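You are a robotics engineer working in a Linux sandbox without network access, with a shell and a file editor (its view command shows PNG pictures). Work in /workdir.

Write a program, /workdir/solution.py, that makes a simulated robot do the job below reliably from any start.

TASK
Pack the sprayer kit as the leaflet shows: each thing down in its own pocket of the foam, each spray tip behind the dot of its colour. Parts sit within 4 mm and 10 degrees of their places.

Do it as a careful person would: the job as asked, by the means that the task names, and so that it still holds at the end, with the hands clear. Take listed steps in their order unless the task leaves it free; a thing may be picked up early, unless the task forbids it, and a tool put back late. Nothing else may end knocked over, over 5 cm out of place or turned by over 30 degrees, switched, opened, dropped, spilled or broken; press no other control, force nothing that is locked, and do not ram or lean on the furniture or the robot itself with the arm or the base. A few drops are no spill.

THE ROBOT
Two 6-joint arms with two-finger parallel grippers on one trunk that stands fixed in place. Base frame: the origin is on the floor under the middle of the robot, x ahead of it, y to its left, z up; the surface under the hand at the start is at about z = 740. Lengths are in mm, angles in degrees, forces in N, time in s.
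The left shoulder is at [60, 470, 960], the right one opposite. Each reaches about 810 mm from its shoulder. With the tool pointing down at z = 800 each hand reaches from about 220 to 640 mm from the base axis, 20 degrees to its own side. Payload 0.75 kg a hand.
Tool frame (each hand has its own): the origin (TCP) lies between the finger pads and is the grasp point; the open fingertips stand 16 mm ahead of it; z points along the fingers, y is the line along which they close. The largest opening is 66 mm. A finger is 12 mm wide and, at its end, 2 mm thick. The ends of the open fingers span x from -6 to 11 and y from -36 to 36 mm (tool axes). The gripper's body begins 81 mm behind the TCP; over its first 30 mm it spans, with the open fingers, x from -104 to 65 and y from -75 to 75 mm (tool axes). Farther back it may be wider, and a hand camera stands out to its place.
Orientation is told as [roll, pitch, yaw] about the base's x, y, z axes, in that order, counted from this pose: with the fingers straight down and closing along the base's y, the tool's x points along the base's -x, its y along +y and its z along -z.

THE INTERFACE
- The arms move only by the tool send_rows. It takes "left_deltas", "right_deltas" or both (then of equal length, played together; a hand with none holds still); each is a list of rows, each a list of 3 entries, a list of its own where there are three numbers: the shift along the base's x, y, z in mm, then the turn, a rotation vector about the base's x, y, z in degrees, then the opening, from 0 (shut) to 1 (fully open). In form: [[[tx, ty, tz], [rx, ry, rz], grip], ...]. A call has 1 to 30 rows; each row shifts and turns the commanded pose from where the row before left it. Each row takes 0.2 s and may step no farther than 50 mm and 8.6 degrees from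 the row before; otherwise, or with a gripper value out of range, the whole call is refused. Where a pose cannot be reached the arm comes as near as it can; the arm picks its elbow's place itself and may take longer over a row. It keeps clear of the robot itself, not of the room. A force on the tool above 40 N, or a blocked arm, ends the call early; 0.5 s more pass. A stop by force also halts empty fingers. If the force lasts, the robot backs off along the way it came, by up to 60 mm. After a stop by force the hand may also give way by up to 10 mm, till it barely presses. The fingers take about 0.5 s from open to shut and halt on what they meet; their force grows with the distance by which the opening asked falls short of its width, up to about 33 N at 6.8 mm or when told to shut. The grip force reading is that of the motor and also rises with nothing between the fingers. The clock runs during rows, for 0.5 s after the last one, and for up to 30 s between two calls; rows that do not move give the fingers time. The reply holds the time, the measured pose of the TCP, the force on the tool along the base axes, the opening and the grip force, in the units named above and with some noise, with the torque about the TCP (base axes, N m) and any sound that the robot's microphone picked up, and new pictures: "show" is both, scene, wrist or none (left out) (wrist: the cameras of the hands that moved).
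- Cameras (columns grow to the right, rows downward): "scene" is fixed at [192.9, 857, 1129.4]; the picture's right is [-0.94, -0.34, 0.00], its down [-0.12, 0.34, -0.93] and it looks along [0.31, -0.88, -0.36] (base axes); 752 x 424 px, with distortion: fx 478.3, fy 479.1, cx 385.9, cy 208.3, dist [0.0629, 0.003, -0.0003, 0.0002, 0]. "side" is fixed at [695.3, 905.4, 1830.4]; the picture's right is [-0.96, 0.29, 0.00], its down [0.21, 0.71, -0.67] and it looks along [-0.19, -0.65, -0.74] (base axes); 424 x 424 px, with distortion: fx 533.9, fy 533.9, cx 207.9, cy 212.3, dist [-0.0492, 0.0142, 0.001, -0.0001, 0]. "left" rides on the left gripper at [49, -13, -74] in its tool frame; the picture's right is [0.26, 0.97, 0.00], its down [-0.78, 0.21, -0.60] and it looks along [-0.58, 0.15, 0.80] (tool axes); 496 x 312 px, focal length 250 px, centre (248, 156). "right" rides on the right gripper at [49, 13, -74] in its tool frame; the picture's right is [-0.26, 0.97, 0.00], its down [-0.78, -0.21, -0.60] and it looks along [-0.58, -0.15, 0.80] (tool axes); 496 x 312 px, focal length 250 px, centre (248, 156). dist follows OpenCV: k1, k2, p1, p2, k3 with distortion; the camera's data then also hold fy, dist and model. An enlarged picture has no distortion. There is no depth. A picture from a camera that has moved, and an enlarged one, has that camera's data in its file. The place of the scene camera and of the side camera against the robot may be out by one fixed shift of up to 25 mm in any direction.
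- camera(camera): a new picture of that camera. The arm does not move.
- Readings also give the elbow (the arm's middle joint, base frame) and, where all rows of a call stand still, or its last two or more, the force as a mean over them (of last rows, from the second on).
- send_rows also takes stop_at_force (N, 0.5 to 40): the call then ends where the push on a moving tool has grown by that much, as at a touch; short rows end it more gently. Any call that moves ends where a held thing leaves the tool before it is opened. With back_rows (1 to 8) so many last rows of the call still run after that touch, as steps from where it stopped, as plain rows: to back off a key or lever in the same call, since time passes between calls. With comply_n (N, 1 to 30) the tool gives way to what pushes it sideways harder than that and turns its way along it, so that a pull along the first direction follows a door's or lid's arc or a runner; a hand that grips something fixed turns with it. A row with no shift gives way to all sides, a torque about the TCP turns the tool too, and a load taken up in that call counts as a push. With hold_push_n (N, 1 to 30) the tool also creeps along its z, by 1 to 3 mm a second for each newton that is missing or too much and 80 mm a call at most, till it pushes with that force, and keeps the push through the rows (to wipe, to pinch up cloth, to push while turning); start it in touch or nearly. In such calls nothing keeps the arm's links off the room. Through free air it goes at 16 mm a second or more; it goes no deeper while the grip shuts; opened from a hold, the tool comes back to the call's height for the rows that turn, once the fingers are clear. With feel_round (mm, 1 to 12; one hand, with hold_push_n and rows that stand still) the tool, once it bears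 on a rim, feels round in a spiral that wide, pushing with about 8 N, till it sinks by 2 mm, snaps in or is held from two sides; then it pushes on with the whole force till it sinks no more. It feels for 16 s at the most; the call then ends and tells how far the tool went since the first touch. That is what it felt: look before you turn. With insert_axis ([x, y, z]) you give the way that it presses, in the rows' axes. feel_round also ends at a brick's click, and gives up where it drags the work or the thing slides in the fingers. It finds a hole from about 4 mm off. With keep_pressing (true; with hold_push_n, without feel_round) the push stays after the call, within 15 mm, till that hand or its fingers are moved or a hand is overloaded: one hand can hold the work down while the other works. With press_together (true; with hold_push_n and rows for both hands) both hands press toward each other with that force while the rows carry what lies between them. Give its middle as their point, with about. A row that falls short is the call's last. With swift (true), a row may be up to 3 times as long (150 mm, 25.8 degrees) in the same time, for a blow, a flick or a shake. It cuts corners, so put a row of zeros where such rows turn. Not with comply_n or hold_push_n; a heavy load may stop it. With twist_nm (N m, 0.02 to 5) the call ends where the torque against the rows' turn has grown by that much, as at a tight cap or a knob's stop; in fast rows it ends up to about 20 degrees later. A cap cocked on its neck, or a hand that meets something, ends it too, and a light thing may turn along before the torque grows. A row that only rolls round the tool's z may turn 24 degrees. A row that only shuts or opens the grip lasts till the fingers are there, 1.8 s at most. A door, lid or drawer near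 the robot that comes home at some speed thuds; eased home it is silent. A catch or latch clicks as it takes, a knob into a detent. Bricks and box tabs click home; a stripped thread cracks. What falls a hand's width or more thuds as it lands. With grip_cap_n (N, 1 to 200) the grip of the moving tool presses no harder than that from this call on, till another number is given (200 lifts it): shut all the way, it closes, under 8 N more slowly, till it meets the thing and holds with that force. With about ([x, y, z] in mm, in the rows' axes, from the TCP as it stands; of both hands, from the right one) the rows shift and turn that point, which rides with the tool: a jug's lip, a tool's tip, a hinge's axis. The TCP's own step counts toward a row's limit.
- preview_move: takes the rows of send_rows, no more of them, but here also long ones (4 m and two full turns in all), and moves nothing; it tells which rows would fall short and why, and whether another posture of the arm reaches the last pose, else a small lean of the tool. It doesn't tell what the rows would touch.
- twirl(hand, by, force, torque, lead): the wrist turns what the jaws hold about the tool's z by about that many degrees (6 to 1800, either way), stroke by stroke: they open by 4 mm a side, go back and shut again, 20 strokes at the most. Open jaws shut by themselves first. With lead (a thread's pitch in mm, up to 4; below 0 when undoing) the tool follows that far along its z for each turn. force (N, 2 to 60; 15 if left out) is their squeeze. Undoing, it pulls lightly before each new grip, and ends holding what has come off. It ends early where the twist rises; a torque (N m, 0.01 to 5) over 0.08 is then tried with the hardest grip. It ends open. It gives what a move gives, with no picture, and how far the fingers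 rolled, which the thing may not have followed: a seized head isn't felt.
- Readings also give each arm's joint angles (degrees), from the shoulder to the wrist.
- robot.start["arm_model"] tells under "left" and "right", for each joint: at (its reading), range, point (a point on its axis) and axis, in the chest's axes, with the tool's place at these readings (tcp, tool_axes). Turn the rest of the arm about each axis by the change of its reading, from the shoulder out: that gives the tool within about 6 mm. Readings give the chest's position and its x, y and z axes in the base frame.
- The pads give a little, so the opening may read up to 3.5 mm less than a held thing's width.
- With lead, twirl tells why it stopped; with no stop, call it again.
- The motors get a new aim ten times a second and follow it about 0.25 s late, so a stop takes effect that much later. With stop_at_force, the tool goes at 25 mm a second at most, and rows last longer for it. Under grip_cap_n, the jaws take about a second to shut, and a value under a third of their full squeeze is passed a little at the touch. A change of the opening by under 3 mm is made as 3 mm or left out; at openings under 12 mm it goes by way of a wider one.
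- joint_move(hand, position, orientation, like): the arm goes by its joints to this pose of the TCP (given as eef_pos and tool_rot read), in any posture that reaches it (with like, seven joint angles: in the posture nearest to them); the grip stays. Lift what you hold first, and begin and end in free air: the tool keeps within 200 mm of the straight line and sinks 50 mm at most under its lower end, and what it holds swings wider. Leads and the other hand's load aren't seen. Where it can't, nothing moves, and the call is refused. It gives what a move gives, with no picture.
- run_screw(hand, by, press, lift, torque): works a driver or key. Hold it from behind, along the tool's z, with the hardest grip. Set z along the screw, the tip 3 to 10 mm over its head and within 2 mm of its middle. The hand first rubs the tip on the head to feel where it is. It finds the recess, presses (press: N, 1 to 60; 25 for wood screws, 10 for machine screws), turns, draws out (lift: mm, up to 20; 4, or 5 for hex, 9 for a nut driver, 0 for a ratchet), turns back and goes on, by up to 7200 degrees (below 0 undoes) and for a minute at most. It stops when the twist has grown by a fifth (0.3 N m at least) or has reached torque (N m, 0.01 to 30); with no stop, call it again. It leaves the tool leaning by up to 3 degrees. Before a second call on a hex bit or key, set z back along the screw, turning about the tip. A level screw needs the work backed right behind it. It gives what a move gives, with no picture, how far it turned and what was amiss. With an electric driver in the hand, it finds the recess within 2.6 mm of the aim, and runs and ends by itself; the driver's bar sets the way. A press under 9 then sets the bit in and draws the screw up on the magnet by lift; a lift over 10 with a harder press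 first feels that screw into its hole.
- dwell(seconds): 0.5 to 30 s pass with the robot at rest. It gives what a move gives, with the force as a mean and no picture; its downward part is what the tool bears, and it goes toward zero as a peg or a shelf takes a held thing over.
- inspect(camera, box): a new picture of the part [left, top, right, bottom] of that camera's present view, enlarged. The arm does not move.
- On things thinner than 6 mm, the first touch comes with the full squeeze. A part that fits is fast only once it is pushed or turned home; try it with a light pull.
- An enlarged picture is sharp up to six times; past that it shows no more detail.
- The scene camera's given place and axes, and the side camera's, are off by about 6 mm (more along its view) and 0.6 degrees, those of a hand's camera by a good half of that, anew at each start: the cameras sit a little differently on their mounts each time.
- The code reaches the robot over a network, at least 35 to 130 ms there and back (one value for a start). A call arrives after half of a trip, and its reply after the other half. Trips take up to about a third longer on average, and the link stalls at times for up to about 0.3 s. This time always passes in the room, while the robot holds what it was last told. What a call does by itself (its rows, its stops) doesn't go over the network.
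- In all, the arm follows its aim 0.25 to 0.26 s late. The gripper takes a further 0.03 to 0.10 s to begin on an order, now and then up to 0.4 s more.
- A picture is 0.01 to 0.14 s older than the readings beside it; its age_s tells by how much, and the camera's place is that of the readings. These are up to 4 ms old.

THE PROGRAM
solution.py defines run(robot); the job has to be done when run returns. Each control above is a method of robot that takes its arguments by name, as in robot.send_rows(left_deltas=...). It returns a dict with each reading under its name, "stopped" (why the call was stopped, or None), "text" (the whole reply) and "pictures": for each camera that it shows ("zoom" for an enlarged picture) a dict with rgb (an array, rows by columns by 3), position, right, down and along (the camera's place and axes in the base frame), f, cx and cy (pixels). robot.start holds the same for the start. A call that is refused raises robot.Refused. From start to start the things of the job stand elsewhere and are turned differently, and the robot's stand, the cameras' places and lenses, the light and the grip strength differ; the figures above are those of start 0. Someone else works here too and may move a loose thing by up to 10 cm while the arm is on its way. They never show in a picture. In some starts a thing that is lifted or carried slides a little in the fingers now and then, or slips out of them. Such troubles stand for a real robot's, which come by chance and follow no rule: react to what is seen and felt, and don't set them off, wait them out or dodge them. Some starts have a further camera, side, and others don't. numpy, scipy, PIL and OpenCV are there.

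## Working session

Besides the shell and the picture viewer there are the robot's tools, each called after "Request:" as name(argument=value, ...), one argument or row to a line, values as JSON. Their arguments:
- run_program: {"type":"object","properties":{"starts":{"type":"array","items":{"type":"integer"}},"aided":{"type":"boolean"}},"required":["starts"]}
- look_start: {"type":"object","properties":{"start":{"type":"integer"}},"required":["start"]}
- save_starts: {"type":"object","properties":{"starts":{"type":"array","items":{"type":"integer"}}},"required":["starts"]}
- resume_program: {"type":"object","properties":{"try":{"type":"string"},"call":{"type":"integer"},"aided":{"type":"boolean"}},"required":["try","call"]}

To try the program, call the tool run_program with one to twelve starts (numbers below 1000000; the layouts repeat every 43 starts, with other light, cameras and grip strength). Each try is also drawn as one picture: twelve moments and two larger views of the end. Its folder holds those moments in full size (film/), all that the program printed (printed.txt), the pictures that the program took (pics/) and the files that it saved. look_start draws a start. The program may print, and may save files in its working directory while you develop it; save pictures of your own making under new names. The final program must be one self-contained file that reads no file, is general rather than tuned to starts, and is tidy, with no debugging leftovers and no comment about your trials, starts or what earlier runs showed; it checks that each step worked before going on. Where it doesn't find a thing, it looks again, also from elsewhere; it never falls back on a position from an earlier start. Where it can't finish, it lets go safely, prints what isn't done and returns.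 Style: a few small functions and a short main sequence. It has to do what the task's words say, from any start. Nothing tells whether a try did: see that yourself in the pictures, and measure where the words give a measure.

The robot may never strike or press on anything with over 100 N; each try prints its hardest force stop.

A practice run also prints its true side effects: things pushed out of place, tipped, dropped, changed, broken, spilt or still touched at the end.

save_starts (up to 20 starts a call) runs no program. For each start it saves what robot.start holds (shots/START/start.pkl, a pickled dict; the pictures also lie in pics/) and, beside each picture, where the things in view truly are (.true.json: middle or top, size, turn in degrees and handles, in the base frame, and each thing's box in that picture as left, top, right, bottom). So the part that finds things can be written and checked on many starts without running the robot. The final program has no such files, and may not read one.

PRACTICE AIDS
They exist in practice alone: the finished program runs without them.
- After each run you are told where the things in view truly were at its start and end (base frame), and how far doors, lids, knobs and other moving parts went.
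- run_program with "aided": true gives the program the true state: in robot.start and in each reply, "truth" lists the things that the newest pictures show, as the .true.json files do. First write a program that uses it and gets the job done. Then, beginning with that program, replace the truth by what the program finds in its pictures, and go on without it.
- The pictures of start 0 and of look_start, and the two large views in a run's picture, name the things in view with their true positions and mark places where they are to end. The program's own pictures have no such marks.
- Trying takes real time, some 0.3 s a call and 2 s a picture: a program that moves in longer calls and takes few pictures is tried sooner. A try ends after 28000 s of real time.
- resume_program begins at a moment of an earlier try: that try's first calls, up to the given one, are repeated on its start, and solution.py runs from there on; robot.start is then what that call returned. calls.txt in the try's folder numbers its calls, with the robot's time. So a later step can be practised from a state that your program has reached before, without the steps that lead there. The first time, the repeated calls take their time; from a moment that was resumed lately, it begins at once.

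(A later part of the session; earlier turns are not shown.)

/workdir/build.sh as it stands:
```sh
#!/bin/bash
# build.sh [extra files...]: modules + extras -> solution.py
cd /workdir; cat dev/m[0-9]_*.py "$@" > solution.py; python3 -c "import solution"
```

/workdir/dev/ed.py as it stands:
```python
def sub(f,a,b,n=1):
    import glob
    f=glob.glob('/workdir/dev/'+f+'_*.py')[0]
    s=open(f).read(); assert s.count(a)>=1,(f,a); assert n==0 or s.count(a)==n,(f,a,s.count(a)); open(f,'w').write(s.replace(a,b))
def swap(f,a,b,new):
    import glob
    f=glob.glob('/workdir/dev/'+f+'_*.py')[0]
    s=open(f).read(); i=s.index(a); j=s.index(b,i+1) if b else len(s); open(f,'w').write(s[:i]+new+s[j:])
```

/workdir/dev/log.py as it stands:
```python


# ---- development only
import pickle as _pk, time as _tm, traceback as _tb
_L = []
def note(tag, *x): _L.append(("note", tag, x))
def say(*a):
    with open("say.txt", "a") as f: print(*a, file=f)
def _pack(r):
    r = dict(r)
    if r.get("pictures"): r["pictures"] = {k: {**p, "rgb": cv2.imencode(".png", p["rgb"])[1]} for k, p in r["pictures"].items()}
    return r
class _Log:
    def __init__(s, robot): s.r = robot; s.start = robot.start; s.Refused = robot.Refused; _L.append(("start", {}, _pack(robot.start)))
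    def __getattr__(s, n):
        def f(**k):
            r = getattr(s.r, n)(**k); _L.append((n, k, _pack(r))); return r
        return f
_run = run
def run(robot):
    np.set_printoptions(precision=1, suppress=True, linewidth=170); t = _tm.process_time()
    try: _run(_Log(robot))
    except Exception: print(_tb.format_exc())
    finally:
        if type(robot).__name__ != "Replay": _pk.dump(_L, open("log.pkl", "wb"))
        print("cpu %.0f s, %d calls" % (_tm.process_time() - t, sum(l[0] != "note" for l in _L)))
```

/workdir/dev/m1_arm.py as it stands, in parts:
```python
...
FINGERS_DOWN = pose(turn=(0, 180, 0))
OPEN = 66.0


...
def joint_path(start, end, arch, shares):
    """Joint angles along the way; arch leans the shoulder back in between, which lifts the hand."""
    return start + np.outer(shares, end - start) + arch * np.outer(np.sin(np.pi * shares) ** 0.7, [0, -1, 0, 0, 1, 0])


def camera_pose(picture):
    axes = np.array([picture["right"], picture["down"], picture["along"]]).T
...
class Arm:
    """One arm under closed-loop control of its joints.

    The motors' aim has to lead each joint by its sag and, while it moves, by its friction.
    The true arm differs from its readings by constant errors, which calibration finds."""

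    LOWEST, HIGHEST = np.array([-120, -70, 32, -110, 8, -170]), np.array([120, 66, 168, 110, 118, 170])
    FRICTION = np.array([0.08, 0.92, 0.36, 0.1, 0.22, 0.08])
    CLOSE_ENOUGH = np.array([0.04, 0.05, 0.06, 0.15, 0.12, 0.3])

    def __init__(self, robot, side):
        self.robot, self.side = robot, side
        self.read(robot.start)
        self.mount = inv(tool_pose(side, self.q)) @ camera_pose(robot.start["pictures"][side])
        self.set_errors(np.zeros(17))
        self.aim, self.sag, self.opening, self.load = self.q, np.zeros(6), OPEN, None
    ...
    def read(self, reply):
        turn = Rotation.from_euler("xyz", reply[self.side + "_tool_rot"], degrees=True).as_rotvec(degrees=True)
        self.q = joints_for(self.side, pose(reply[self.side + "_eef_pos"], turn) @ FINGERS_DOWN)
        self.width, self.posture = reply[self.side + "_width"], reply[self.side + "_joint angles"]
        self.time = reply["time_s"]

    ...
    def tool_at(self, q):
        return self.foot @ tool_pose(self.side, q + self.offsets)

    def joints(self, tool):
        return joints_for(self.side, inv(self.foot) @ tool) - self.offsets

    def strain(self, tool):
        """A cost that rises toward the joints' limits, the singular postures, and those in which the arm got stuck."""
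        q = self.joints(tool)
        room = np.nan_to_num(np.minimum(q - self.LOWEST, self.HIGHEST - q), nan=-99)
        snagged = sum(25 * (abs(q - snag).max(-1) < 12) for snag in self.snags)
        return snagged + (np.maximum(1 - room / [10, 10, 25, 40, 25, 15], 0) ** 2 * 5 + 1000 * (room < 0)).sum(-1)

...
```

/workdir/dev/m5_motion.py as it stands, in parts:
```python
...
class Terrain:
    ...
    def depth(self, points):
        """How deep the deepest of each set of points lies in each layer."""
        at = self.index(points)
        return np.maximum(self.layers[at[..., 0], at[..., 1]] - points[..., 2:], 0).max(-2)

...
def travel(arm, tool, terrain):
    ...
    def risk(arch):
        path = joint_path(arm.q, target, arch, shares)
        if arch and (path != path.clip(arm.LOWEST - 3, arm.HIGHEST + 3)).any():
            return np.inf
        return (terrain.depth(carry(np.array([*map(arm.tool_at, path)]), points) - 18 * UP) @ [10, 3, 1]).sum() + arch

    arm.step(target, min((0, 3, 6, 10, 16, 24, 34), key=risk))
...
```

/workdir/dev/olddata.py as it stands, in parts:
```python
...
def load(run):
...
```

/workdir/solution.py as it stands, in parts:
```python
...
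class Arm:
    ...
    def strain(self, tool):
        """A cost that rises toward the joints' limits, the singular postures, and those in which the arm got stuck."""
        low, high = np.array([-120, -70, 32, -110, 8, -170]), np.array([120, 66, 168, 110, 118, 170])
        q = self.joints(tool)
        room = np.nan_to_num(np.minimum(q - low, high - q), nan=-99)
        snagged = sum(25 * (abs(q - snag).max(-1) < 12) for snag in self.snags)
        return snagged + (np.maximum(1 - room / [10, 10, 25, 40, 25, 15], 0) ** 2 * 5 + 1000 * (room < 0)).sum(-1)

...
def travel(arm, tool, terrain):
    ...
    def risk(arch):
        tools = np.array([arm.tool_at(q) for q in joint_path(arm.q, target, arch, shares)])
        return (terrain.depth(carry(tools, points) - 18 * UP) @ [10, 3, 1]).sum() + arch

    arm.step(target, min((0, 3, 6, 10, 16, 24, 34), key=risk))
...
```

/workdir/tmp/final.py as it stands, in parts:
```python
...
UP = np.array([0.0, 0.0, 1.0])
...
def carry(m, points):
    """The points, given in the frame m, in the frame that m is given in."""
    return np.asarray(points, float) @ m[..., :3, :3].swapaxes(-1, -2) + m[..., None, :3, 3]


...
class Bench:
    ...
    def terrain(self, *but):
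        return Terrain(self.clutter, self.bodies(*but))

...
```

```bash
cd /workdir && python3 - <<'E'
import pickle,glob
s=pickle.load(open(glob.glob('/workdir/shots/*/start.pkl')[0],'rb'))
print(s['arm_model']['left']['range'])
exec(open('dev/ed.py').read())
sub('m1','''    LOWEST, HIGHEST = np.array([-120, -70, 32, -110, 8, -170]), np.array([120, 66, 168, 110, 118, 170])
''','')
sub('m1','''        q = self.joints(tool)
        room = np.nan_to_num(np.minimum(q - self.LOWEST, self.HIGHEST - q), nan=-99)
''','''        low, high = np.array([-120, -70, 32, -110, 8, -170]), np.array([120, 66, 168, 110, 118, 170])
        q = self.joints(tool)
        room = np.nan_to_num(np.minimum(q - low, high - q), nan=-99)
''')
sub('m5','''        path = joint_path(arm.q, target, arch, shares)
        if arch and (path != path.clip(arm.LOWEST - 3, arm.HIGHEST + 3)).any():
            return np.inf
        return (terrain.depth(carry(np.array([*map(arm.tool_at, path)]), points) - 18 * UP) @ [10, 3, 1]).sum() + arch
''','''        tools = np.array([arm.tool_at(q) for q in joint_path(arm.q, target, arch, shares)])
        return (terrain.depth(carry(tools, points) - 18 * UP) @ [10, 3, 1]).sum() + arch
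''')
sub('m1','''    """Joint angles along the way; arch leans the shoulder back in between, which lifts the hand."""
    return start + np.outer(shares, end - start) + arch * np.outer(np.sin(np.pi * shares) ** 0.7, [0, -1, 0, 0, 1, 0])
''','''    """Joint angles along the way; arch leans the shoulder back in between, which lifts the hand."""
    path = start + np.outer(shares, end - start) + arch * np.outer(np.sin(np.pi * shares) ** 0.7, [0, -1, 0, 0, 1, 0])
    path[:, 4] = np.minimum(path[:, 4], WRIST_LIMIT)
    return path
''')
sub('m1','''OPEN = 66.0
''','''OPEN, WRIST_LIMIT = 66.0, 120.0
''')
E
```

```text
[[-175.0, 175.0], [-104.0, 70.0], [0.0, 0.0], [2.0, 178.0], [-175.0, 175.0], [-105.0, 126.0], [-175.0, 175.0]]
```

```bash
cd /workdir && ./final.sh tmp/final.py && ./build.sh dev/log.py && mkdir -p old/v038 && cp dev/m*.py old/v038/
```

```text
once: ['run']
never read: set()
1671 lines; blank runs: [] sections [3, 3, 3, 3, 3, 3, 3, 3, 3, 3, 3, 3]
```

Request:
run_program(
  starts=[216,224,225,226,227,228,229,230,231,232,233,234],
)

```text
start 216: the program ran to its end; ended at 1357 s after 766 calls; force stops 0; side effects: none; picture: runs/038_start216/film.png
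truly, at the start (base frame, mm): kit box middle [423.0, 24.0, 772.0], turned -90.0 degrees; cordless sprayer middle [453.0, 343.0, 764.0], turned -91.0 degrees; refill bottle middle [416.0, 294.0, 762.0], turned -77.0 degrees; refill bottle middle [293.0, 261.0, 762.0], turned -90.0 degrees; cleaning brush middle [404.0, 517.0, 748.0], turned 60.0 degrees; spare battery middle [242.0, -516.0, 749.0], turned -5.0 degrees; banded cable hank middle [296.0, 361.0, 749.0], turned -115.0 degrees; small funnel middle [515.0, -236.0, 762.0], turned 162.0 degrees; dosing cup middle [543.0, -333.0, 761.0], turned -27.0 degrees; charging adaptor middle [477.0, -466.0, 761.0], turned 52.0 degrees; spray tip middle [416.0, -277.0, 755.0], turned -83.0 degrees; spray tip middle [442.0, -227.0, 755.0], turned 86.0 degrees; spray tip middle [399.0, -231.0, 755.0], turned -63.0 degrees; spare filter middle [251.0, -335.0, 764.0], turned -69.0 degrees; spare filter middle [443.0, -340.0, 756.0], turned -77.0 degrees; kitting board middle [265.0, -297.0, 746.0], turned -96.0 degrees
truly, at the end (base frame, mm): kit box middle [419.0, 22.0, 772.0], turned -90.0 degrees; cordless sprayer middle [443.0, 72.0, 777.0], turned -90.0 degrees; refill bottle middle [392.0, 34.0, 777.0], turned -91.0 degrees; refill bottle middle [391.0, -27.0, 777.0], turned -91.0 degrees; cleaning brush middle [316.0, 133.0, 778.0], turned -90.0 degrees; spare battery middle [317.0, 30.0, 777.0], turned -90.0 degrees; banded cable hank middle [316.0, -63.0, 778.0], turned 89.0 degrees; small funnel middle [508.0, -102.0, 780.0], turned -31.0 degrees; dosing cup middle [448.0, -80.0, 778.0], turned 114.0 degrees; charging adaptor middle [447.0, -125.0, 778.0], turned 90.0 degrees; spray tip middle [400.0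, -72.0, 780.0], turned 41.0 degrees; spray tip middle [400.0, -102.0, 780.0], turned 83.0 degrees; spray tip middle [400.0, -132.0, 780.0], turned -58.0 degrees; spare filter middle [357.0, -122.0, 780.0], turned 102.0 degrees; spare filter middle [356.0, -83.0, 780.0], turned 62.0 degrees; kitting board middle [265.0, -297.0, 746.0], turned -96.0 degrees
Done: each part was seen to lie in its pocket.
cpu 153 s, 767 calls

start 224: the program ran to its end; ended at 1513 s after 821 calls; force stops 0; side effects: none; picture: runs/038_start224/film.png
truly, at the start (base frame, mm): kit box middle [445.0, -2.0, 772.0], turned -90.0 degrees; cordless sprayer middle [523.0, 354.0, 764.0], turned -89.0 degrees; refill bottle middle [471.0, 301.0, 762.0], turned -92.0 degrees; refill bottle middle [344.0, 275.0, 762.0], turned -55.0 degrees; cleaning brush middle [339.0, 485.0, 748.0], turned -44.0 degrees; spare battery middle [412.0, -460.0, 749.0], turned 89.0 degrees; banded cable hank middle [268.0, 60.0, 749.0], turned 101.0 degrees; small funnel middle [482.0, -414.0, 762.0], turned 86.0 degrees; dosing cup middle [581.0, -248.0, 761.0], turned -166.0 degrees; charging adaptor middle [598.0, -322.0, 761.0], turned -67.0 degrees; spray tip middle [511.0, -277.0, 755.0], turned -80.0 degrees; spray tip middle [566.0, -449.0, 755.0], turned -125.0 degrees; spray tip middle [477.0, -218.0, 755.0], turned -63.0 degrees; spare filter middle [515.0, -349.0, 756.0], turned 137.0 degrees; spare filter middle [315.0, -335.0, 764.0], turned 152.0 degrees; kitting board middle [328.0, -310.0, 746.0], turned -90.0 degrees
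truly, at the end (base frame, mm): kit box middle [439.0, -4.0, 772.0], turned -90.0 degrees; cordless sprayer middle [463.0, 47.0, 777.0], turned -89.0 degrees; refill bottle middle [412.0, -53.0, 777.0], turned -90.0 degrees; refill bottle middle [412.0, 8.0, 777.0], turned -90.0 degrees; cleaning brush middle [335.0, 105.0, 778.0], turned -90.0 degrees; spare battery middle [337.0, 3.0, 777.0], turned -90.0 degrees; banded cable hank middle [337.0, -89.0, 778.0], turned 91.0 degrees; small funnel middle [529.0, -127.0, 780.0], turned -44.0 degrees; dosing cup middle [470.0, -106.0, 778.0], turned -65.0 degrees; charging adaptor middle [468.0, -151.0, 778.0], turned -89.0 degrees; spray tip middle [421.0, -98.0, 780.0], turned 83.0 degrees; spray tip middle [422.0, -128.0, 780.0], turned 47.0 degrees; spray tip middle [423.0, -158.0, 780.0], turned 69.0 degrees; spare filter middle [378.0, -110.0, 780.0], turned -73.0 degrees; spare filter middle [377.0, -150.0, 780.0], turned 97.0 degrees; kitting board middle [328.0, -310.0, 746.0], turned -90.0 degrees
the brush is not properly between the fingers
Done: each part was seen to lie in its pocket.
cpu 234 s, 822 calls

start 225: the program ran to its end; ended at 1650 s after 884 calls; force stops 0; side effects: none; picture: runs/038_start225/film.png
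truly, at the start (base frame, mm): kit box middle [425.0, -27.0, 772.0], turned -89.0 degrees; cordless sprayer middle [532.0, 334.0, 764.0], turned -109.0 degrees; refill bottle middle [481.0, 273.0, 762.0], turned -108.0 degrees; refill bottle middle [280.0, 229.0, 762.0], turned -150.0 degrees; cleaning brush middle [312.0, 455.0, 748.0], turned -19.0 degrees; spare battery middle [516.0, -394.0, 749.0], turned -12.0 degrees; banded cable hank middle [365.0, 214.0, 749.0], turned 100.0 degrees; small funnel middle [422.0, -516.0, 762.0], turned 172.0 degrees; dosing cup middle [597.0, -476.0, 761.0], turned 145.0 degrees; charging adaptor middle [617.0, -273.0, 761.0], turned 19.0 degrees; spray tip middle [503.0, -333.0, 755.0], turned -96.0 degrees; spray tip middle [418.0, -366.0, 755.0], turned -169.0 degrees; spray tip middle [408.0, -318.0, 755.0], turned -104.0 degrees; spare filter middle [432.0, -239.0, 756.0], turned 6.0 degrees; spare filter middle [525.0, -253.0, 756.0], turned -79.0 degrees; kitting board middle [328.0, -360.0, 746.0], turned -90.0 degrees
truly, at the end (base frame, mm): kit box middle [414.0, -28.0, 772.0], turned -88.0 degrees; cordless sprayer middle [437.0, 22.0, 777.0], turned -89.0 degrees; refill bottle middle [387.0, -17.0, 777.0], turned -89.0 degrees; refill bottle middle [388.0, -79.0, 777.0], turned -89.0 degrees; cleaning brush middle [307.0, 80.0, 778.0], turned -89.0 degrees; spare battery middle [310.0, -23.0, 777.0], turned -88.0 degrees; banded cable hank middle [314.0, -116.0, 778.0], turned -89.0 degrees; small funnel middle [505.0, -150.0, 780.0], turned -18.0 degrees; dosing cup middle [446.0, -129.0, 778.0], turned -165.0 degrees; charging adaptor middle [447.0, -175.0, 778.0], turned 91.0 degrees; spray tip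 middle [398.0, -123.0, 780.0], turned -75.0 degrees; spray tip middle [400.0, -151.0, 780.0], turned -164.0 degrees; spray tip middle [400.0, -183.0, 780.0], turned -106.0 degrees; spare filter middle [357.0, -175.0, 780.0], turned 94.0 degrees; spare filter middle [355.0, -135.0, 780.0], turned -47.0 degrees; kitting board middle [328.0, -360.0, 746.0], turned -90.0 degrees
the box is not where it was
the adaptor is not properly between the fingers
Done: each part was seen to lie in its pocket.
cpu 208 s, 885 calls

start 226: the program ran to its end; ended at 1584 s after 904 calls; force stops 0; side effects: none; picture: runs/038_start226/film.png
truly, at the start (base frame, mm): kit box middle [511.0, 13.0, 772.0], turned -92.0 degrees; cordless sprayer middle [558.0, 389.0, 764.0], turned -94.0 degrees; refill bottle middle [492.0, 281.0, 762.0], turned -115.0 degrees; refill bottle middle [354.0, 293.0, 762.0], turned -110.0 degrees; cleaning brush middle [358.0, 391.0, 748.0], turned 90.0 degrees; spare battery middle [320.0, -142.0, 749.0], turned 83.0 degrees; banded cable hank middle [355.0, 544.0, 749.0], turned 43.0 degrees; small funnel middle [576.0, -234.0, 762.0], turned 162.0 degrees; dosing cup middle [581.0, -410.0, 761.0], turned 170.0 degrees; charging adaptor middle [586.0, -311.0, 761.0], turned -26.0 degrees; spray tip middle [497.0, -348.0, 755.0], turned -116.0 degrees; spray tip middle [507.0, -399.0, 755.0], turned -62.0 degrees; spray tip middle [486.0, -260.0, 755.0], turned -58.0 degrees; spare filter middle [440.0, -456.0, 756.0], turned -23.0 degrees; spare filter middle [644.0, -373.0, 756.0], turned 155.0 degrees; kitting board middle [378.0, -310.0, 746.0], turned -90.0 degrees
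truly, at the end (base frame, mm): kit box middle [505.0, 12.0, 772.0], turned -93.0 degrees; cordless sprayer middle [531.0, 62.0, 777.0], turned -92.0 degrees; refill bottle middle [478.0, 26.0, 777.0], turned -93.0 degrees; refill bottle middle [476.0, -35.0, 777.0], turned -93.0 degrees; cleaning brush middle [407.0, 127.0, 778.0], turned -93.0 degrees; spare battery middle [402.0, 26.0, 777.0], turned -93.0 degrees; banded cable hank middle [398.0, -67.0, 778.0], turned -93.0 degrees; small funnel middle [588.0, -116.0, 780.0], turned -126.0 degrees; dosing cup middle [531.0, -91.0, 778.0], turned -160.0 degrees; charging adaptor middle [525.0, -136.0, 778.0], turned -93.0 degrees; spray tip middle [482.0, -81.0, 780.0], turned 11.0 degrees; spray tip middle [480.0, -111.0, 780.0], turned -105.0 degrees; spray tip middle [481.0, -140.0, 780.0], turned -10.0 degrees; spare filter middle [438.0, -90.0, 780.0], turned 121.0 degrees; spare filter middle [435.0, -130.0, 780.0], turned -160.0 degrees; kitting board middle [378.0, -310.0, 746.0], turned -90.0 degrees
Done: each part was seen to lie in its pocket.
cpu 155 s, 905 calls

start 227: the program ran to its end; ended at 1401 s after 809 calls; force stops 0; side effects: none; picture: runs/038_start227/film.png
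truly, at the start (base frame, mm): kit box middle [406.0, -38.0, 772.0], turned -97.0 degrees; cordless sprayer middle [528.0, 316.0, 764.0], turned -82.0 degrees; refill bottle middle [478.0, 213.0, 762.0], turned -95.0 degrees; refill bottle middle [333.0, 484.0, 762.0], turned -106.0 degrees; cleaning brush middle [311.0, 286.0, 748.0], turned -175.0 degrees; spare battery middle [424.0, -357.0, 749.0], turned 126.0 degrees; banded cable hank middle [324.0, 365.0, 749.0], turned -67.0 degrees; small funnel middle [612.0, -302.0, 762.0], turned -3.0 degrees; dosing cup middle [527.0, -380.0, 761.0], turned -20.0 degrees; charging adaptor middle [600.0, -441.0, 761.0], turned 107.0 degrees; spray tip middle [479.0, -299.0, 755.0], turned -3.0 degrees; spray tip middle [476.0, -392.0, 755.0], turned 3.0 degrees; spray tip middle [557.0, -264.0, 755.0], turned -179.0 degrees; spare filter middle [325.0, -425.0, 764.0], turned 98.0 degrees; spare filter middle [339.0, -317.0, 764.0], turned 65.0 degrees; kitting board middle [328.0, -366.0, 746.0], turned -91.0 degrees
truly, at the end (base frame, mm): kit box middle [405.0, -39.0, 772.0], turned -97.0 degrees; cordless sprayer middle [435.0, 8.0, 777.0], turned -97.0 degrees; refill bottle middle [372.0, -85.0, 777.0], turned -97.0 degrees; refill bottle middle [379.0, -24.0, 777.0], turned -97.0 degrees; cleaning brush middle [316.0, 84.0, 778.0], turned -97.0 degrees; spare battery middle [305.0, -19.0, 777.0], turned -97.0 degrees; banded cable hank middle [293.0, -111.0, 778.0], turned 83.0 degrees; small funnel middle [477.0, -173.0, 780.0], turned 88.0 degrees; dosing cup middle [423.0, -143.0, 778.0], turned -47.0 degrees; charging adaptor middle [413.0, -190.0, 778.0], turned -97.0 degrees; spray tip middle [376.0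, -130.0, 780.0], turned 171.0 degrees; spray tip middle [372.0, -159.0, 780.0], turned 165.0 degrees; spray tip middle [368.0, -190.0, 780.0], turned 16.0 degrees; spare filter middle [331.0, -135.0, 780.0], turned 131.0 degrees; spare filter middle [325.0, -176.0, 780.0], turned 114.0 degrees; kitting board middle [327.0, -366.0, 746.0], turned -91.0 degrees
Done: each part was seen to lie in its pocket.
cpu 160 s, 810 calls

start 228: the program ran to its end; ended at 1717 s after 965 calls; force stops 0; side effects: none; picture: runs/038_start228/film.png
truly, at the start (base frame, mm): kit box middle [542.0, -7.0, 772.0], turned -91.0 degrees; cordless sprayer middle [611.0, 356.0, 764.0], turned -85.0 degrees; refill bottle middle [559.0, 229.0, 762.0], turned -74.0 degrees; refill bottle middle [428.0, 237.0, 762.0], turned 101.0 degrees; cleaning brush middle [441.0, 433.0, 748.0], turned 137.0 degrees; spare battery middle [380.0, -520.0, 749.0], turned 114.0 degrees; banded cable hank middle [448.0, 320.0, 749.0], turned -37.0 degrees; small funnel middle [624.0, -340.0, 762.0], turned -160.0 degrees; dosing cup middle [557.0, -524.0, 761.0], turned -166.0 degrees; charging adaptor middle [582.0, -247.0, 761.0], turned 76.0 degrees; spray tip middle [542.0, -339.0, 755.0], turned 57.0 degrees; spray tip middle [638.0, -455.0, 755.0], turned -53.0 degrees; spray tip middle [685.0, -271.0, 755.0], turned -123.0 degrees; spare filter middle [376.0, 0.0, 756.0], turned -37.0 degrees; spare filter middle [406.0, -379.0, 764.0], turned -72.0 degrees; kitting board middle [417.0, -322.0, 746.0], turned -87.0 degrees
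truly, at the end (base frame, mm): kit box middle [536.0, -11.0, 772.0], turned -91.0 degrees; cordless sprayer middle [561.0, 39.0, 777.0], turned -90.0 degrees; refill bottle middle [508.0, -61.0, 777.0], turned -91.0 degrees; refill bottle middle [509.0, 1.0, 777.0], turned -91.0 degrees; cleaning brush middle [435.0, 101.0, 778.0], turned -91.0 degrees; spare battery middle [433.0, -1.0, 777.0], turned -91.0 degrees; banded cable hank middle [433.0, -93.0, 778.0], turned -91.0 degrees; small funnel middle [621.0, -139.0, 780.0], turned -94.0 degrees; dosing cup middle [564.0, -114.0, 778.0], turned -48.0 degrees; charging adaptor middle [561.0, -160.0, 778.0], turned 88.0 degrees; spray tip middle [517.0, -104.0, 780.0], turned -159.0 degrees; spray tip middle [515.0, -135.0, 780.0], turned -24.0 degrees; spray tip middle [514.0, -165.0, 780.0], turned 158.0 degrees; spare filter middle [471.0, -154.0, 780.0], turned 62.0 degrees; spare filter middle [471.0, -115.0, 780.0], turned -118.0 degrees; kitting board middle [417.0, -322.0, 746.0], turned -87.0 degrees
the cable hank is not where it was
Done: each part was seen to lie in its pocket.
cpu 223 s, 966 calls

start 229: the program ran to its end; ended at 1800 s after 1027 calls; force stops 0; side effects: none; picture: runs/038_start229/film.png
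truly, at the start (base frame, mm): kit box middle [412.0, -122.0, 772.0], turned -92.0 degrees; cordless sprayer middle [531.0, 243.0, 764.0], turned -88.0 degrees; refill bottle middle [484.0, 117.0, 762.0], turned -73.0 degrees; refill bottle middle [363.0, 161.0, 762.0], turned -17.0 degrees; cleaning brush middle [276.0, 180.0, 748.0], turned 123.0 degrees; spare battery middle [245.0, -524.0, 749.0], turned 97.0 degrees; banded cable hank middle [359.0, 320.0, 749.0], turned 129.0 degrees; small funnel middle [546.0, -377.0, 762.0], turned 67.0 degrees; dosing cup middle [313.0, -661.0, 761.0], turned 104.0 degrees; charging adaptor middle [600.0, -280.0, 761.0], turned 26.0 degrees; spray tip middle [474.0, -442.0, 755.0], turned -106.0 degrees; spray tip middle [447.0, -501.0, 755.0], turned 156.0 degrees; spray tip middle [460.0, -390.0, 755.0], turned -105.0 degrees; spare filter middle [622.0, -487.0, 756.0], turned 67.0 degrees; spare filter middle [412.0, -432.0, 756.0], turned -90.0 degrees; kitting board middle [328.0, -460.0, 746.0], turned -90.0 degrees
truly, at the end (base frame, mm): kit box middle [412.0, -121.0, 772.0], turned -92.0 degrees; cordless sprayer middle [437.0, -71.0, 777.0], turned -92.0 degrees; refill bottle middle [382.0, -170.0, 777.0], turned -91.0 degrees; refill bottle middle [385.0, -109.0, 777.0], turned -92.0 degrees; cleaning brush middle [312.0, -7.0, 778.0], turned -92.0 degrees; spare battery middle [308.0, -109.0, 777.0], turned -92.0 degrees; banded cable hank middle [306.0, -202.0, 778.0], turned -94.0 degrees; small funnel middle [496.0, -249.0, 780.0], turned 54.0 degrees; dosing cup middle [438.0, -224.0, 778.0], turned -39.0 degrees; charging adaptor middle [436.0, -271.0, 778.0], turned -92.0 degrees; spray tip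 middle [391.0, -214.0, 780.0], turned 32.0 degrees; spray tip middle [390.0, -245.0, 780.0], turned 156.0 degrees; spray tip middle [388.0, -275.0, 780.0], turned -137.0 degrees; spare filter middle [347.0, -224.0, 780.0], turned -164.0 degrees; spare filter middle [344.0, -264.0, 780.0], turned -126.0 degrees; kitting board middle [328.0, -460.0, 746.0], turned -90.0 degrees
Done: each part was seen to lie in its pocket.
cpu 168 s, 1028 calls

start 230: the program ran to its end; ended at 3617 s after 1699 calls; force stops 0; side effects: none; picture: runs/038_start230/film.png
truly, at the start (base frame, mm): kit box middle [547.0, 33.0, 772.0], turned 89.0 degrees; cordless sprayer middle [609.0, 362.0, 764.0], turned -84.0 degrees; refill bottle middle [580.0, 279.0, 762.0], turned -115.0 degrees; refill bottle middle [378.0, 315.0, 762.0], turned -16.0 degrees; cleaning brush middle [451.0, 426.0, 748.0], turned 51.0 degrees; spare battery middle [657.0, -450.0, 749.0], turned -152.0 degrees; banded cable hank middle [456.0, 287.0, 749.0], turned 75.0 degrees; small funnel middle [686.0, -241.0, 762.0], turned 59.0 degrees; dosing cup middle [572.0, -426.0, 761.0], turned -165.0 degrees; charging adaptor middle [613.0, -207.0, 761.0], turned 138.0 degrees; spray tip middle [628.0, -321.0, 755.0], turned -105.0 degrees; spray tip middle [624.0, -381.0, 755.0], turned -119.0 degrees; spray tip middle [554.0, -281.0, 755.0], turned -138.0 degrees; spare filter middle [437.0, -178.0, 749.0], turned -6.0 degrees; spare filter middle [680.0, -337.0, 756.0], turned -174.0 degrees; kitting board middle [440.0, -315.0, 746.0], turned -96.0 degrees
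truly, at the end (base frame, mm): kit box middle [549.0, 33.0, 772.0], turned 90.0 degrees; cordless sprayer middle [525.0, -18.0, 777.0], turned 89.0 degrees; refill bottle middle [576.0, 22.0, 777.0], turned 90.0 degrees; refill bottle middle [576.0, 83.0, 777.0], turned 90.0 degrees; cleaning brush middle [650.0, -76.0, 778.0], turned 90.0 degrees; spare battery middle [652.0, 26.0, 777.0], turned 90.0 degrees; banded cable hank middle [651.0, 119.0, 778.0], turned 90.0 degrees; small funnel middle [461.0, 158.0, 780.0], turned 100.0 degrees; dosing cup middle [518.0, 136.0, 778.0], turned 104.0 degrees; charging adaptor middle [520.0, 180.0, 778.0], turned 89.0 degrees; spray tip middle [567.0, 126.0, 780.0], turned -44.0 degrees; spray tip middle [567.0, 157.0, 780.0], turned -90.0 degrees; spray tip middle [568.0, 187.0, 780.0], turned 111.0 degrees; spare filter middle [611.0, 138.0, 780.0], turned 146.0 degrees; spare filter middle [612.0, 178.0, 780.0], turned -113.0 degrees; kitting board middle [440.0, -315.0, 746.0], turned -96.0 degrees
the cable hank offers no hold where it was seen
the cable hank does not lie as expected
the cable hank offers no hold where it was seen
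the cable hank does not lie as expected
the cable hank offers no hold where it was seen
the cable hank does not lie as expected
the right arm was stopped: stopped in row 18 (right hand): the arm was blocked (upper arm on something outside); the commanded pose is now the measured one
the cable hank is not to be seen
the right arm was stopped: stopped in row 19 (right hand): the arm was blocked (upper arm on something outside); the commanded pose is now the measured one
the cable hank offers no hold where it was seen
the cup is not where it was
the filter needs a second look
Done: each part was seen to lie in its pocket.
cpu 1024 s, 1700 calls

start 231: the program ran to its end; ended at 8290 s after 2988 calls; force stops 0; side effects: kit cable on the floor; picture: runs/038_start231/film.png
truly, at the start (base frame, mm): kit box middle [619.0, -82.0, 772.0], turned -87.0 degrees; cordless sprayer middle [661.0, 301.0, 764.0], turned -103.0 degrees; refill bottle middle [616.0, 245.0, 762.0], turned -117.0 degrees; refill bottle middle [418.0, 65.0, 762.0], turned -169.0 degrees; cleaning brush middle [443.0, 195.0, 748.0], turned -117.0 degrees; spare battery middle [507.0, -368.0, 757.0], turned 101.0 degrees; banded cable hank middle [510.0, 232.0, 749.0], turned 99.0 degrees; small funnel middle [576.0, -421.0, 762.0], turned -86.0 degrees; dosing cup middle [588.0, -531.0, 761.0], turned -135.0 degrees; charging adaptor middle [672.0, -469.0, 761.0], turned 93.0 degrees; spray tip middle [587.0, -366.0, 755.0], turned -1.0 degrees; spray tip middle [641.0, -517.0, 755.0], turned -88.0 degrees; spray tip middle [589.0, -299.0, 755.0], turned 62.0 degrees; spare filter middle [691.0, -366.0, 756.0], turned 40.0 degrees; spare filter middle [411.0, -457.0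, 756.0], turned -8.0 degrees
truly, at the end (base frame, mm): kit box middle [618.0, -82.0, 772.0], turned -85.0 degrees; cordless sprayer middle [636.0, -31.0, 777.0], turned -85.0 degrees; refill bottle middle [594.0, -136.0, 777.0], turned -85.0 degrees; refill bottle middle [177.0, -89.0, 68.0], turned -76.0 degrees; cleaning brush middle [507.0, 18.0, 778.0], turned -85.0 degrees; spare battery middle [515.0, -84.0, 777.0], turned -85.0 degrees; banded cable hank middle [330.0, 2.0, 9.0], turned 104.0 degrees; small funnel middle [716.0, -201.0, 780.0], turned -134.0 degrees; dosing cup middle [656.0, -183.0, 778.0], turned -33.0 degrees; charging adaptor middle [657.0, -227.0, 778.0], turned 95.0 degrees; spray tip middle [607.0, -178.0, 780.0], turned 137.0 degrees; spray tip middle [610.0, -208.0, 780.0], turned -141.0 degrees; spray tip middle [611.0, -238.0, 780.0], turned -40.0 degrees; spare filter middle [568.0, -233.0, 780.0], turned 140.0 degrees; spare filter middle [564.0, -193.0, 780.0], turned 178.0 degrees; kitting board middle [478.0, -410.0, 746.0], turned -90.0 degrees
the sprayer offers no hold where it was seen
the sprayer offers no hold where it was seen
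the sprayer offers no hold where it was seen
the sprayer offers no hold where it was seen
the sprayer does not lie as expected
the sprayer offers no hold where it was seen
the sprayer offers no hold where it was seen
the sprayer offers no hold where it was seen
the bottle is not where it was
the bottle does not lie as expected
the bottle is not to be seen
the bottle is not to be seen
the bottle is not to be seen
the bottle is not to be seen
the bottle is not to be seen
the bottle is not to be seen
the cable hank does not lie as expected
the cable hank does not lie as expected
the cable hank does not lie as expected
the cable hank is not to be seen
something is in the way of the right hand
the cable hank offers no hold where it was seen
the cable hank offers no hold where it was seen
the cable hank does not lie as expected
the bottle is not to be seen
the bottle is not to be seen
the bottle is not to be seen
the bottle is not to be seen
the bottle is not to be seen
the bottle is not to be seen
the bottle is not to be seen
the bottle is not to be seen
the cable hank is not to be seen
the cable hank is not to be seen
the cable hank is not to be seen
the cable hank is not to be seen
the cable hank is not to be seen
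the cable hank is not to be seen
the cable hank is not to be seen
the cable hank is not to be seen
Not done: not known to lie in its pocket: bottle, cable hank
cpu 4038 s, 2989 calls

start 232: the program ran to its end; ended at 1976 s after 1155 calls; force stops 0; side effects: none; picture: runs/038_start232/film.png
truly, at the start (base frame, mm): kit box middle [457.0, -88.0, 772.0], turned -81.0 degrees; cordless sprayer middle [515.0, 305.0, 764.0], turned -103.0 degrees; refill bottle middle [431.0, 186.0, 762.0], turned -84.0 degrees; refill bottle middle [294.0, 177.0, 762.0], turned -143.0 degrees; cleaning brush middle [363.0, 357.0, 748.0], turned 84.0 degrees; spare battery middle [291.0, -600.0, 749.0], turned -36.0 degrees; banded cable hank middle [296.0, 392.0, 749.0], turned -4.0 degrees; small funnel middle [592.0, -380.0, 762.0], turned 151.0 degrees; dosing cup middle [525.0, -494.0, 761.0], turned -161.0 degrees; charging adaptor middle [439.0, -545.0, 761.0], turned -79.0 degrees; spray tip middle [525.0, -378.0, 755.0], turned 64.0 degrees; spray tip middle [448.0, -419.0, 755.0], turned -77.0 degrees; spray tip middle [450.0, -334.0, 755.0], turned -157.0 degrees; spare filter middle [265.0, -167.0, 756.0], turned -12.0 degrees; spare filter middle [469.0, -608.0, 756.0], turned 57.0 degrees; kitting board middle [328.0, -410.0, 746.0], turned -90.0 degrees
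truly, at the end (base frame, mm): kit box middle [457.0, -87.0, 772.0], turned -81.0 degrees; cordless sprayer middle [473.0, -34.0, 777.0], turned -81.0 degrees; refill bottle middle [428.0, -80.0, 777.0], turned -81.0 degrees; refill bottle middle [438.0, -141.0, 777.0], turned -81.0 degrees; cleaning brush middle [337.0, 7.0, 778.0], turned -82.0 degrees; spare battery middle [355.0, -96.0, 777.0], turned -81.0 degrees; banded cable hank middle [369.0, -187.0, 778.0], turned -81.0 degrees; small funnel middle [563.0, -198.0, 780.0], turned -70.0 degrees; dosing cup middle [502.0, -183.0, 778.0], turned 37.0 degrees; charging adaptor middle [508.0, -229.0, 778.0], turned 99.0 degrees; spray tip middle [453.0, -182.0, 780.0], turned -120.0 degrees; spray tip middle [458.0, -211.0, 780.0], turned -64.0 degrees; spray tip middle [463.0, -242.0, 780.0], turned -160.0 degrees; spare filter middle [417.0, -239.0, 780.0], turned -65.0 degrees; spare filter middle [411.0, -200.0, 780.0], turned -84.0 degrees; kitting board middle [328.0, -410.0, 746.0], turned -90.0 degrees
the brush is not where it was
the adaptor does not go into its pocket
the adaptor does not go into its pocket
the adaptor does not go into its pocket
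the cup needs a second look
Done: each part was seen to lie in its pocket.
cpu 287 s, 1156 calls

start 233: the program ran to its end; ended at 1622 s after 928 calls; force stops 0; side effects: none; picture: runs/038_start233/film.png
truly, at the start (base frame, mm): kit box middle [392.0, -147.0, 772.0], turned -89.0 degrees; cordless sprayer middle [520.0, 236.0, 764.0], turned -96.0 degrees; refill bottle middle [408.0, 147.0, 762.0], turned -90.0 degrees; refill bottle middle [301.0, 200.0, 762.0], turned -159.0 degrees; cleaning brush middle [383.0, 254.0, 748.0], turned -93.0 degrees; spare battery middle [608.0, -564.0, 749.0], turned -83.0 degrees; banded cable hank middle [328.0, 337.0, 749.0], turned 176.0 degrees; small funnel middle [559.0, -464.0, 762.0], turned -130.0 degrees; dosing cup middle [533.0, -628.0, 761.0], turned -151.0 degrees; charging adaptor middle [522.0, -374.0, 761.0], turned 55.0 degrees; spray tip middle [563.0, -551.0, 755.0], turned -176.0 degrees; spray tip middle [437.0, -513.0, 755.0], turned -59.0 degrees; spray tip middle [599.0, -302.0, 755.0], turned -144.0 degrees; spare filter middle [418.0, -403.0, 756.0], turned -65.0 degrees; spare filter middle [604.0, -226.0, 756.0], turned 117.0 degrees; kitting board middle [328.0, -460.0, 746.0], turned -90.0 degrees
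truly, at the end (base frame, mm): kit box middle [393.0, -147.0, 772.0], turned -90.0 degrees; cordless sprayer middle [417.0, -96.0, 777.0], turned -90.0 degrees; refill bottle middle [366.0, -197.0, 777.0], turned -90.0 degrees; refill bottle middle [365.0, -136.0, 777.0], turned -90.0 degrees; cleaning brush middle [289.0, -37.0, 778.0], turned -90.0 degrees; spare battery middle [289.0, -140.0, 777.0], turned -90.0 degrees; banded cable hank middle [290.0, -233.0, 778.0], turned 90.0 degrees; small funnel middle [483.0, -271.0, 780.0], turned -85.0 degrees; dosing cup middle [422.0, -249.0, 778.0], turned 50.0 degrees; charging adaptor middle [423.0, -295.0, 778.0], turned 89.0 degrees; spray tip middle [375.0, -242.0, 780.0], turned -177.0 degrees; spray tip middle [375.0, -272.0, 780.0], turned -10.0 degrees; spray tip middle [376.0, -301.0, 780.0], turned 161.0 degrees; spare filter middle [331.0, -252.0, 780.0], turned -42.0 degrees; spare filter middle [332.0, -293.0, 780.0], turned -130.0 degrees; kitting board middle [328.0, -460.0, 746.0], turned -90.0 degrees
Done: each part was seen to lie in its pocket.
cpu 168 s, 929 calls

start 234: the program ran to its end; ended at 1550 s after 916 calls; force stops 0; side effects: none; picture: runs/038_start234/film.png
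truly, at the start (base frame, mm): kit box middle [496.0, 19.0, 772.0], turned -89.0 degrees; cordless sprayer middle [578.0, 354.0, 764.0], turned -93.0 degrees; refill bottle middle [536.0, 284.0, 762.0], turned -61.0 degrees; refill bottle middle [357.0, 297.0, 762.0], turned 4.0 degrees; cleaning brush middle [335.0, 438.0, 748.0], turned -117.0 degrees; spare battery middle [598.0, -316.0, 749.0], turned -75.0 degrees; banded cable hank middle [418.0, 330.0, 749.0], turned -98.0 degrees; small funnel middle [588.0, -223.0, 762.0], turned -6.0 degrees; dosing cup middle [569.0, -393.0, 761.0], turned 33.0 degrees; charging adaptor middle [542.0, -492.0, 761.0], turned -160.0 degrees; spray tip middle [463.0, -375.0, 755.0], turned -143.0 degrees; spray tip middle [475.0, -307.0, 755.0], turned 102.0 degrees; spray tip middle [498.0, -229.0, 755.0], turned -100.0 degrees; spare filter middle [378.0, -265.0, 764.0], turned 92.0 degrees; spare filter middle [348.0, -375.0, 764.0], turned -137.0 degrees; kitting board middle [368.0, -350.0, 746.0], turned -94.0 degrees
truly, at the end (base frame, mm): kit box middle [495.0, 19.0, 772.0], turned -89.0 degrees; cordless sprayer middle [517.0, 71.0, 777.0], turned -89.0 degrees; refill bottle middle [469.0, -31.0, 777.0], turned -89.0 degrees; refill bottle middle [468.0, 29.0, 777.0], turned -89.0 degrees; cleaning brush middle [390.0, 126.0, 778.0], turned -89.0 degrees; spare battery middle [392.0, 25.0, 777.0], turned -89.0 degrees; banded cable hank middle [395.0, -67.0, 778.0], turned -89.0 degrees; small funnel middle [586.0, -103.0, 780.0], turned 47.0 degrees; dosing cup middle [527.0, -83.0, 778.0], turned 43.0 degrees; charging adaptor middle [527.0, -129.0, 778.0], turned -89.0 degrees; spray tip middle [478.0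, -76.0, 780.0], turned -128.0 degrees; spray tip middle [479.0, -106.0, 780.0], turned 116.0 degrees; spray tip middle [481.0, -135.0, 780.0], turned 89.0 degrees; spare filter middle [435.0, -127.0, 780.0], turned 57.0 degrees; spare filter middle [434.0, -87.0, 780.0], turned -136.0 degrees; kitting board middle [368.0, -350.0, 746.0], turned -94.0 degrees
the adaptor does not go into its pocket
Done: each part was seen to lie in its pocket.
cpu 155 s, 917 calls
```

```bash
cd /workdir; grep -v '^     \|  box \|held\|rivals' runs/038_start231/say.txt | cut -c1-150 | sed -n '1,75p'
```

```text
24 rms 0.59 box [621.3 -77.6] -86.1778278331933
  find board 0.71 (array([ 482.5, -406.6,  744. ]), 0) [0.71, 0.71, 0.18, 0.18, 0.14, 0.14]
  find sprayer 0.66 (array([660.9, 306.4, 764.2]), 3) [0.66, 0.02, 0.02, 0.01, 0.01, 0.01]
  find bottle 0.87 (array([418.9,  68.5, 762.2]), 0) [0.87, 0.83, 0.23, 0.2, 0.1, 0.09]
  find bottle 0.83 (array([615.4, 250.1, 762.2]), 0) [0.83, 0.23, 0.1, 0.09, 0.05, 0.05]
  find brush 0.58 (array([442.1, 200.1, 748.1]), 0) [0.58, 0.41, 0.28, 0.21, 0.13, 0.12]
  find cable hank 0.70 (array([509.7, 235.4, 749.1]), 0) [0.7, 0.7, 0.31, 0.3, 0.26, 0.25]
  find battery 0.71 (array([ 511.4, -365. ,  757. ]), 0) [0.71, 0.51, 0.04, 0.01, 0.0, 0.0]
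  find funnel 0.83 (array([ 580.8, -416.8,  762. ]), 0) [0.83, 0.82, 0.32, 0.3, 0.28, 0.27]
  find adaptor 0.83 (array([ 676.6, -464.6,  761. ]), 0) [0.83, 0.83, 0.66, 0.49, 0.03, 0.03]
  find cup 0.66 (array([ 593.8, -526.7,  761. ]), 0) [0.66, 0.66, 0.17, 0.11, 0.1, 0.1]
  find filter 0.56 (array([ 415.5, -453.8,  756. ]), 0) [0.56, 0.56, 0.56, 0.56, 0.53, 0.53]
  find filter 0.54 (array([ 694.6, -360.7,  756. ]), 0) [0.54, 0.54, 0.54, 0.54, 0.53, 0.53]
  find grey tip 0.45 (array([ 593. , -294.1,  755.4]), 0) [0.45, 0.44, 0.14, 0.13, 0.13, 0.11]
  find green tip 0.57 (array([ 646.8, -512.9,  755.4]), 0) [0.57, 0.57, 0.56, 0.56, 0.56, 0.54]
  find red tip 0.62 (array([ 591. , -361.3,  755.4]), 0) [0.62, 0.61, 0.61, 0.61, 0.61, 0.61]
sprayer left cost 9300 total inf lean 13  None
TROUBLE the sprayer offers no hold where it was seen 
  find sprayer 0.39 (array([660.6, 306.8, 765.3]), 3) [0.39, 0.39, 0.16, 0.04, 0.02, 0.02]
  check sprayer q 0.87 n 871 [ 0.1 -0.1  0.1  0.1  0.2 -0.   0.6]
sprayer left cost 9300 total inf lean 12  None
TROUBLE the sprayer offers no hold where it was seen 
  find sprayer 0.25 (array([660.7, 306.7, 765.7]), 3) [0.25, 0.24, 0.14, 0.05, 0.04, 0.04]
  check sprayer q 0.86 n 776 [ 0.2  0.  -0.3  0.3  0.2  0.1  0.6]
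sprayer left cost 9300 total inf lean 12  None
TROUBLE the sprayer offers no hold where it was seen 
  find sprayer 0.13 (array([660.6, 306.7, 765.6]), 3) [0.13, 0.13, 0.1, 0.05, 0.02, 0.02]
  find sprayer 0.22 (array([652.4, 312. , 799.4]), 8) [0.22, 0.15, 0.15, 0.1, 0.04, 0.04]
  check sprayer q 0.46 n 468 [ 6.5 -1.8 -8.5  3.7  6.8 -1.  -0.2]
  check sprayer q 0.90 n 1743 [  8.3  -5.5 -32.6   5.4  -7.7   3.4   0.3]
sprayer left cost 9300 total inf lean 12  None
TROUBLE the sprayer offers no hold where it was seen 
  find sprayer 0.09 (array([660.6, 306.6, 765.5]), 3) [0.09, 0.08, 0.08, 0.05, 0.02, 0.02]
  find sprayer 0.25 (array([657. , 309.7, 802.5]), 15) [0.25, 0.11, 0.09, 0.09, 0.07, 0.04]
  check sprayer q 0.48 n 495 [ 6.9 -2.7 -8.7  2.4  4.8  0.4 -0. ]
  check sprayer q 0.49 n 923 [  5.3  -2.8 -11.6   1.8   1.4   0.7  -0. ]
TROUBLE the sprayer does not lie as expected 
  find sprayer 0.09 (array([660.8, 306.6, 765.1]), 3) [0.09, 0.08, 0.05, 0.05, 0.02, 0.01]
  find sprayer 0.25 (array([653.1, 311.5, 797.4]), 7) [0.25, 0.11, 0.05, 0.05, 0.04, 0.04]
  check sprayer q 0.48 n 485 [  5.8  -2.  -10.8   3.8   5.8  -0.6  -0.3]
  check sprayer q 0.91 n 1754 [  7.6  -5.1 -31.2   4.7  -6.4   3.    0.4]
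sprayer left cost 9300 total inf lean 12  None
TROUBLE the sprayer offers no hold where it was seen 
  find sprayer 0.07 (array([776.3, 281. , 784.4]), 15) [0.07, 0.05, 0.03, 0.03, 0.02, 0.02]
  find sprayer 0.23 (array([652.7, 311.8, 799. ]), 8) [0.23, 0.11, 0.05, 0.03, 0.03, 0.03]
  check sprayer q 0.46 n 464 [ 6.5 -1.6 -8.6  4.1  7.3 -0.9 -0.3]
  check sprayer q 0.91 n 1745 [  7.9  -5.3 -32.7   5.   -7.8   3.4   0.4]
sprayer left cost 9300 total inf lean 13  None
TROUBLE the sprayer offers no hold where it was seen 
  find sprayer 0.08 (array([777.3, 280.7, 779.5]), 10) [0.08, 0.06, 0.03, 0.03, 0.02, 0.02]
  find sprayer 0.24 (array([653.4, 311.7, 796.4]), 7) [0.24, 0.11, 0.05, 0.04, 0.04, 0.04]
  check sprayer q 0.52 n 526 [  5.9  -2.1 -11.6   3.3   4.8  -0.3  -0.1]
  check sprayer q 0.90 n 1751 [  7.4  -5.1 -30.4   4.4  -7.1   3.    0.4]
sprayer left cost 9300 total inf lean 12  None
TROUBLE the sprayer offers no hold where it was seen 
bottle left cost 0 total 44 lean 0 ('stop', array([400.1,  42. , 740. ]), 0) None
  close q 1.00 n 140 [ 0.2 -0.  -0.6  1.5  0.1 -0.   0.2]
  close q 0.23 n 33 [17.8  7.6  0.2  0.2 -0.3 -6.   0.3]
TROUBLE the bottle is not where it was 
  find bottle 0.83 (array([442.4, -17.9, 762.1]), 0) [0.83, 0.2, 0.11, 0.11, 0.11, 0.11]
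  check bottle q 1.00 n 391 [-0.1 -0.2 -0.2  0.2 -0.4  0.1  0. ]
bottle left cost 32 total 76 lean 25 ('stop', array([386.1, -76.1, 740. ]), 0) None
  close q 1.00 n 135 [ 0.5 -0.8 -0.   0.5  0.3  0.1  0.3]
  close q 1.00 n 133 [-0.4  0.2  0.1 -0.1  0.1 -0.   0.3]
  grip 42.9/44.2 q 1.00 n 73 [-0.8 -0.6 -0.1 -0.  -0.2  0.4  0.2] [-0.5 -0.5  1. ]
  check bottle q 0.18 n 72 [ 18.   10.8   5.  -56.6   7.6   3.7   0.1]
  check bottle q 0.13 n 91 [ 13.5   8.5  10.4 -24.7   8.2   8.7  -0.4]
TROUBLE the bottle does not lie as expected 
  find bottle 0.07 (array([ 751.6, -374.4,  762.1]), 0) [0.07, 0.03, 0.02, 0.02, 0.01, 0.01]
  find bottle 0.12 (array([631.3, 389.4, 762.2]), 0) [0.12, 0.11, 0.08, 0.08, 0.06, 0.05]
TROUBLE the bottle is not to be seen 
  find bottle 0.10 (array([ 742.7, -299.7,  789.1]), 90) [0.1, 0.08, 0.06, 0.05, 0.05, 0.04]
  find bottle 0.08 (array([ 476.8, -316.4,  770.1]), 0) [0.08, 0.08, 0.06, 0.06, 0.06, 0.06]
TROUBLE the bottle is not to be seen 
  find bottle 0.07 (array([ 674.1, -245. ,  827.1]), 12) [0.07, 0.05, 0.05, 0.05, 0.04, 0.04]
```

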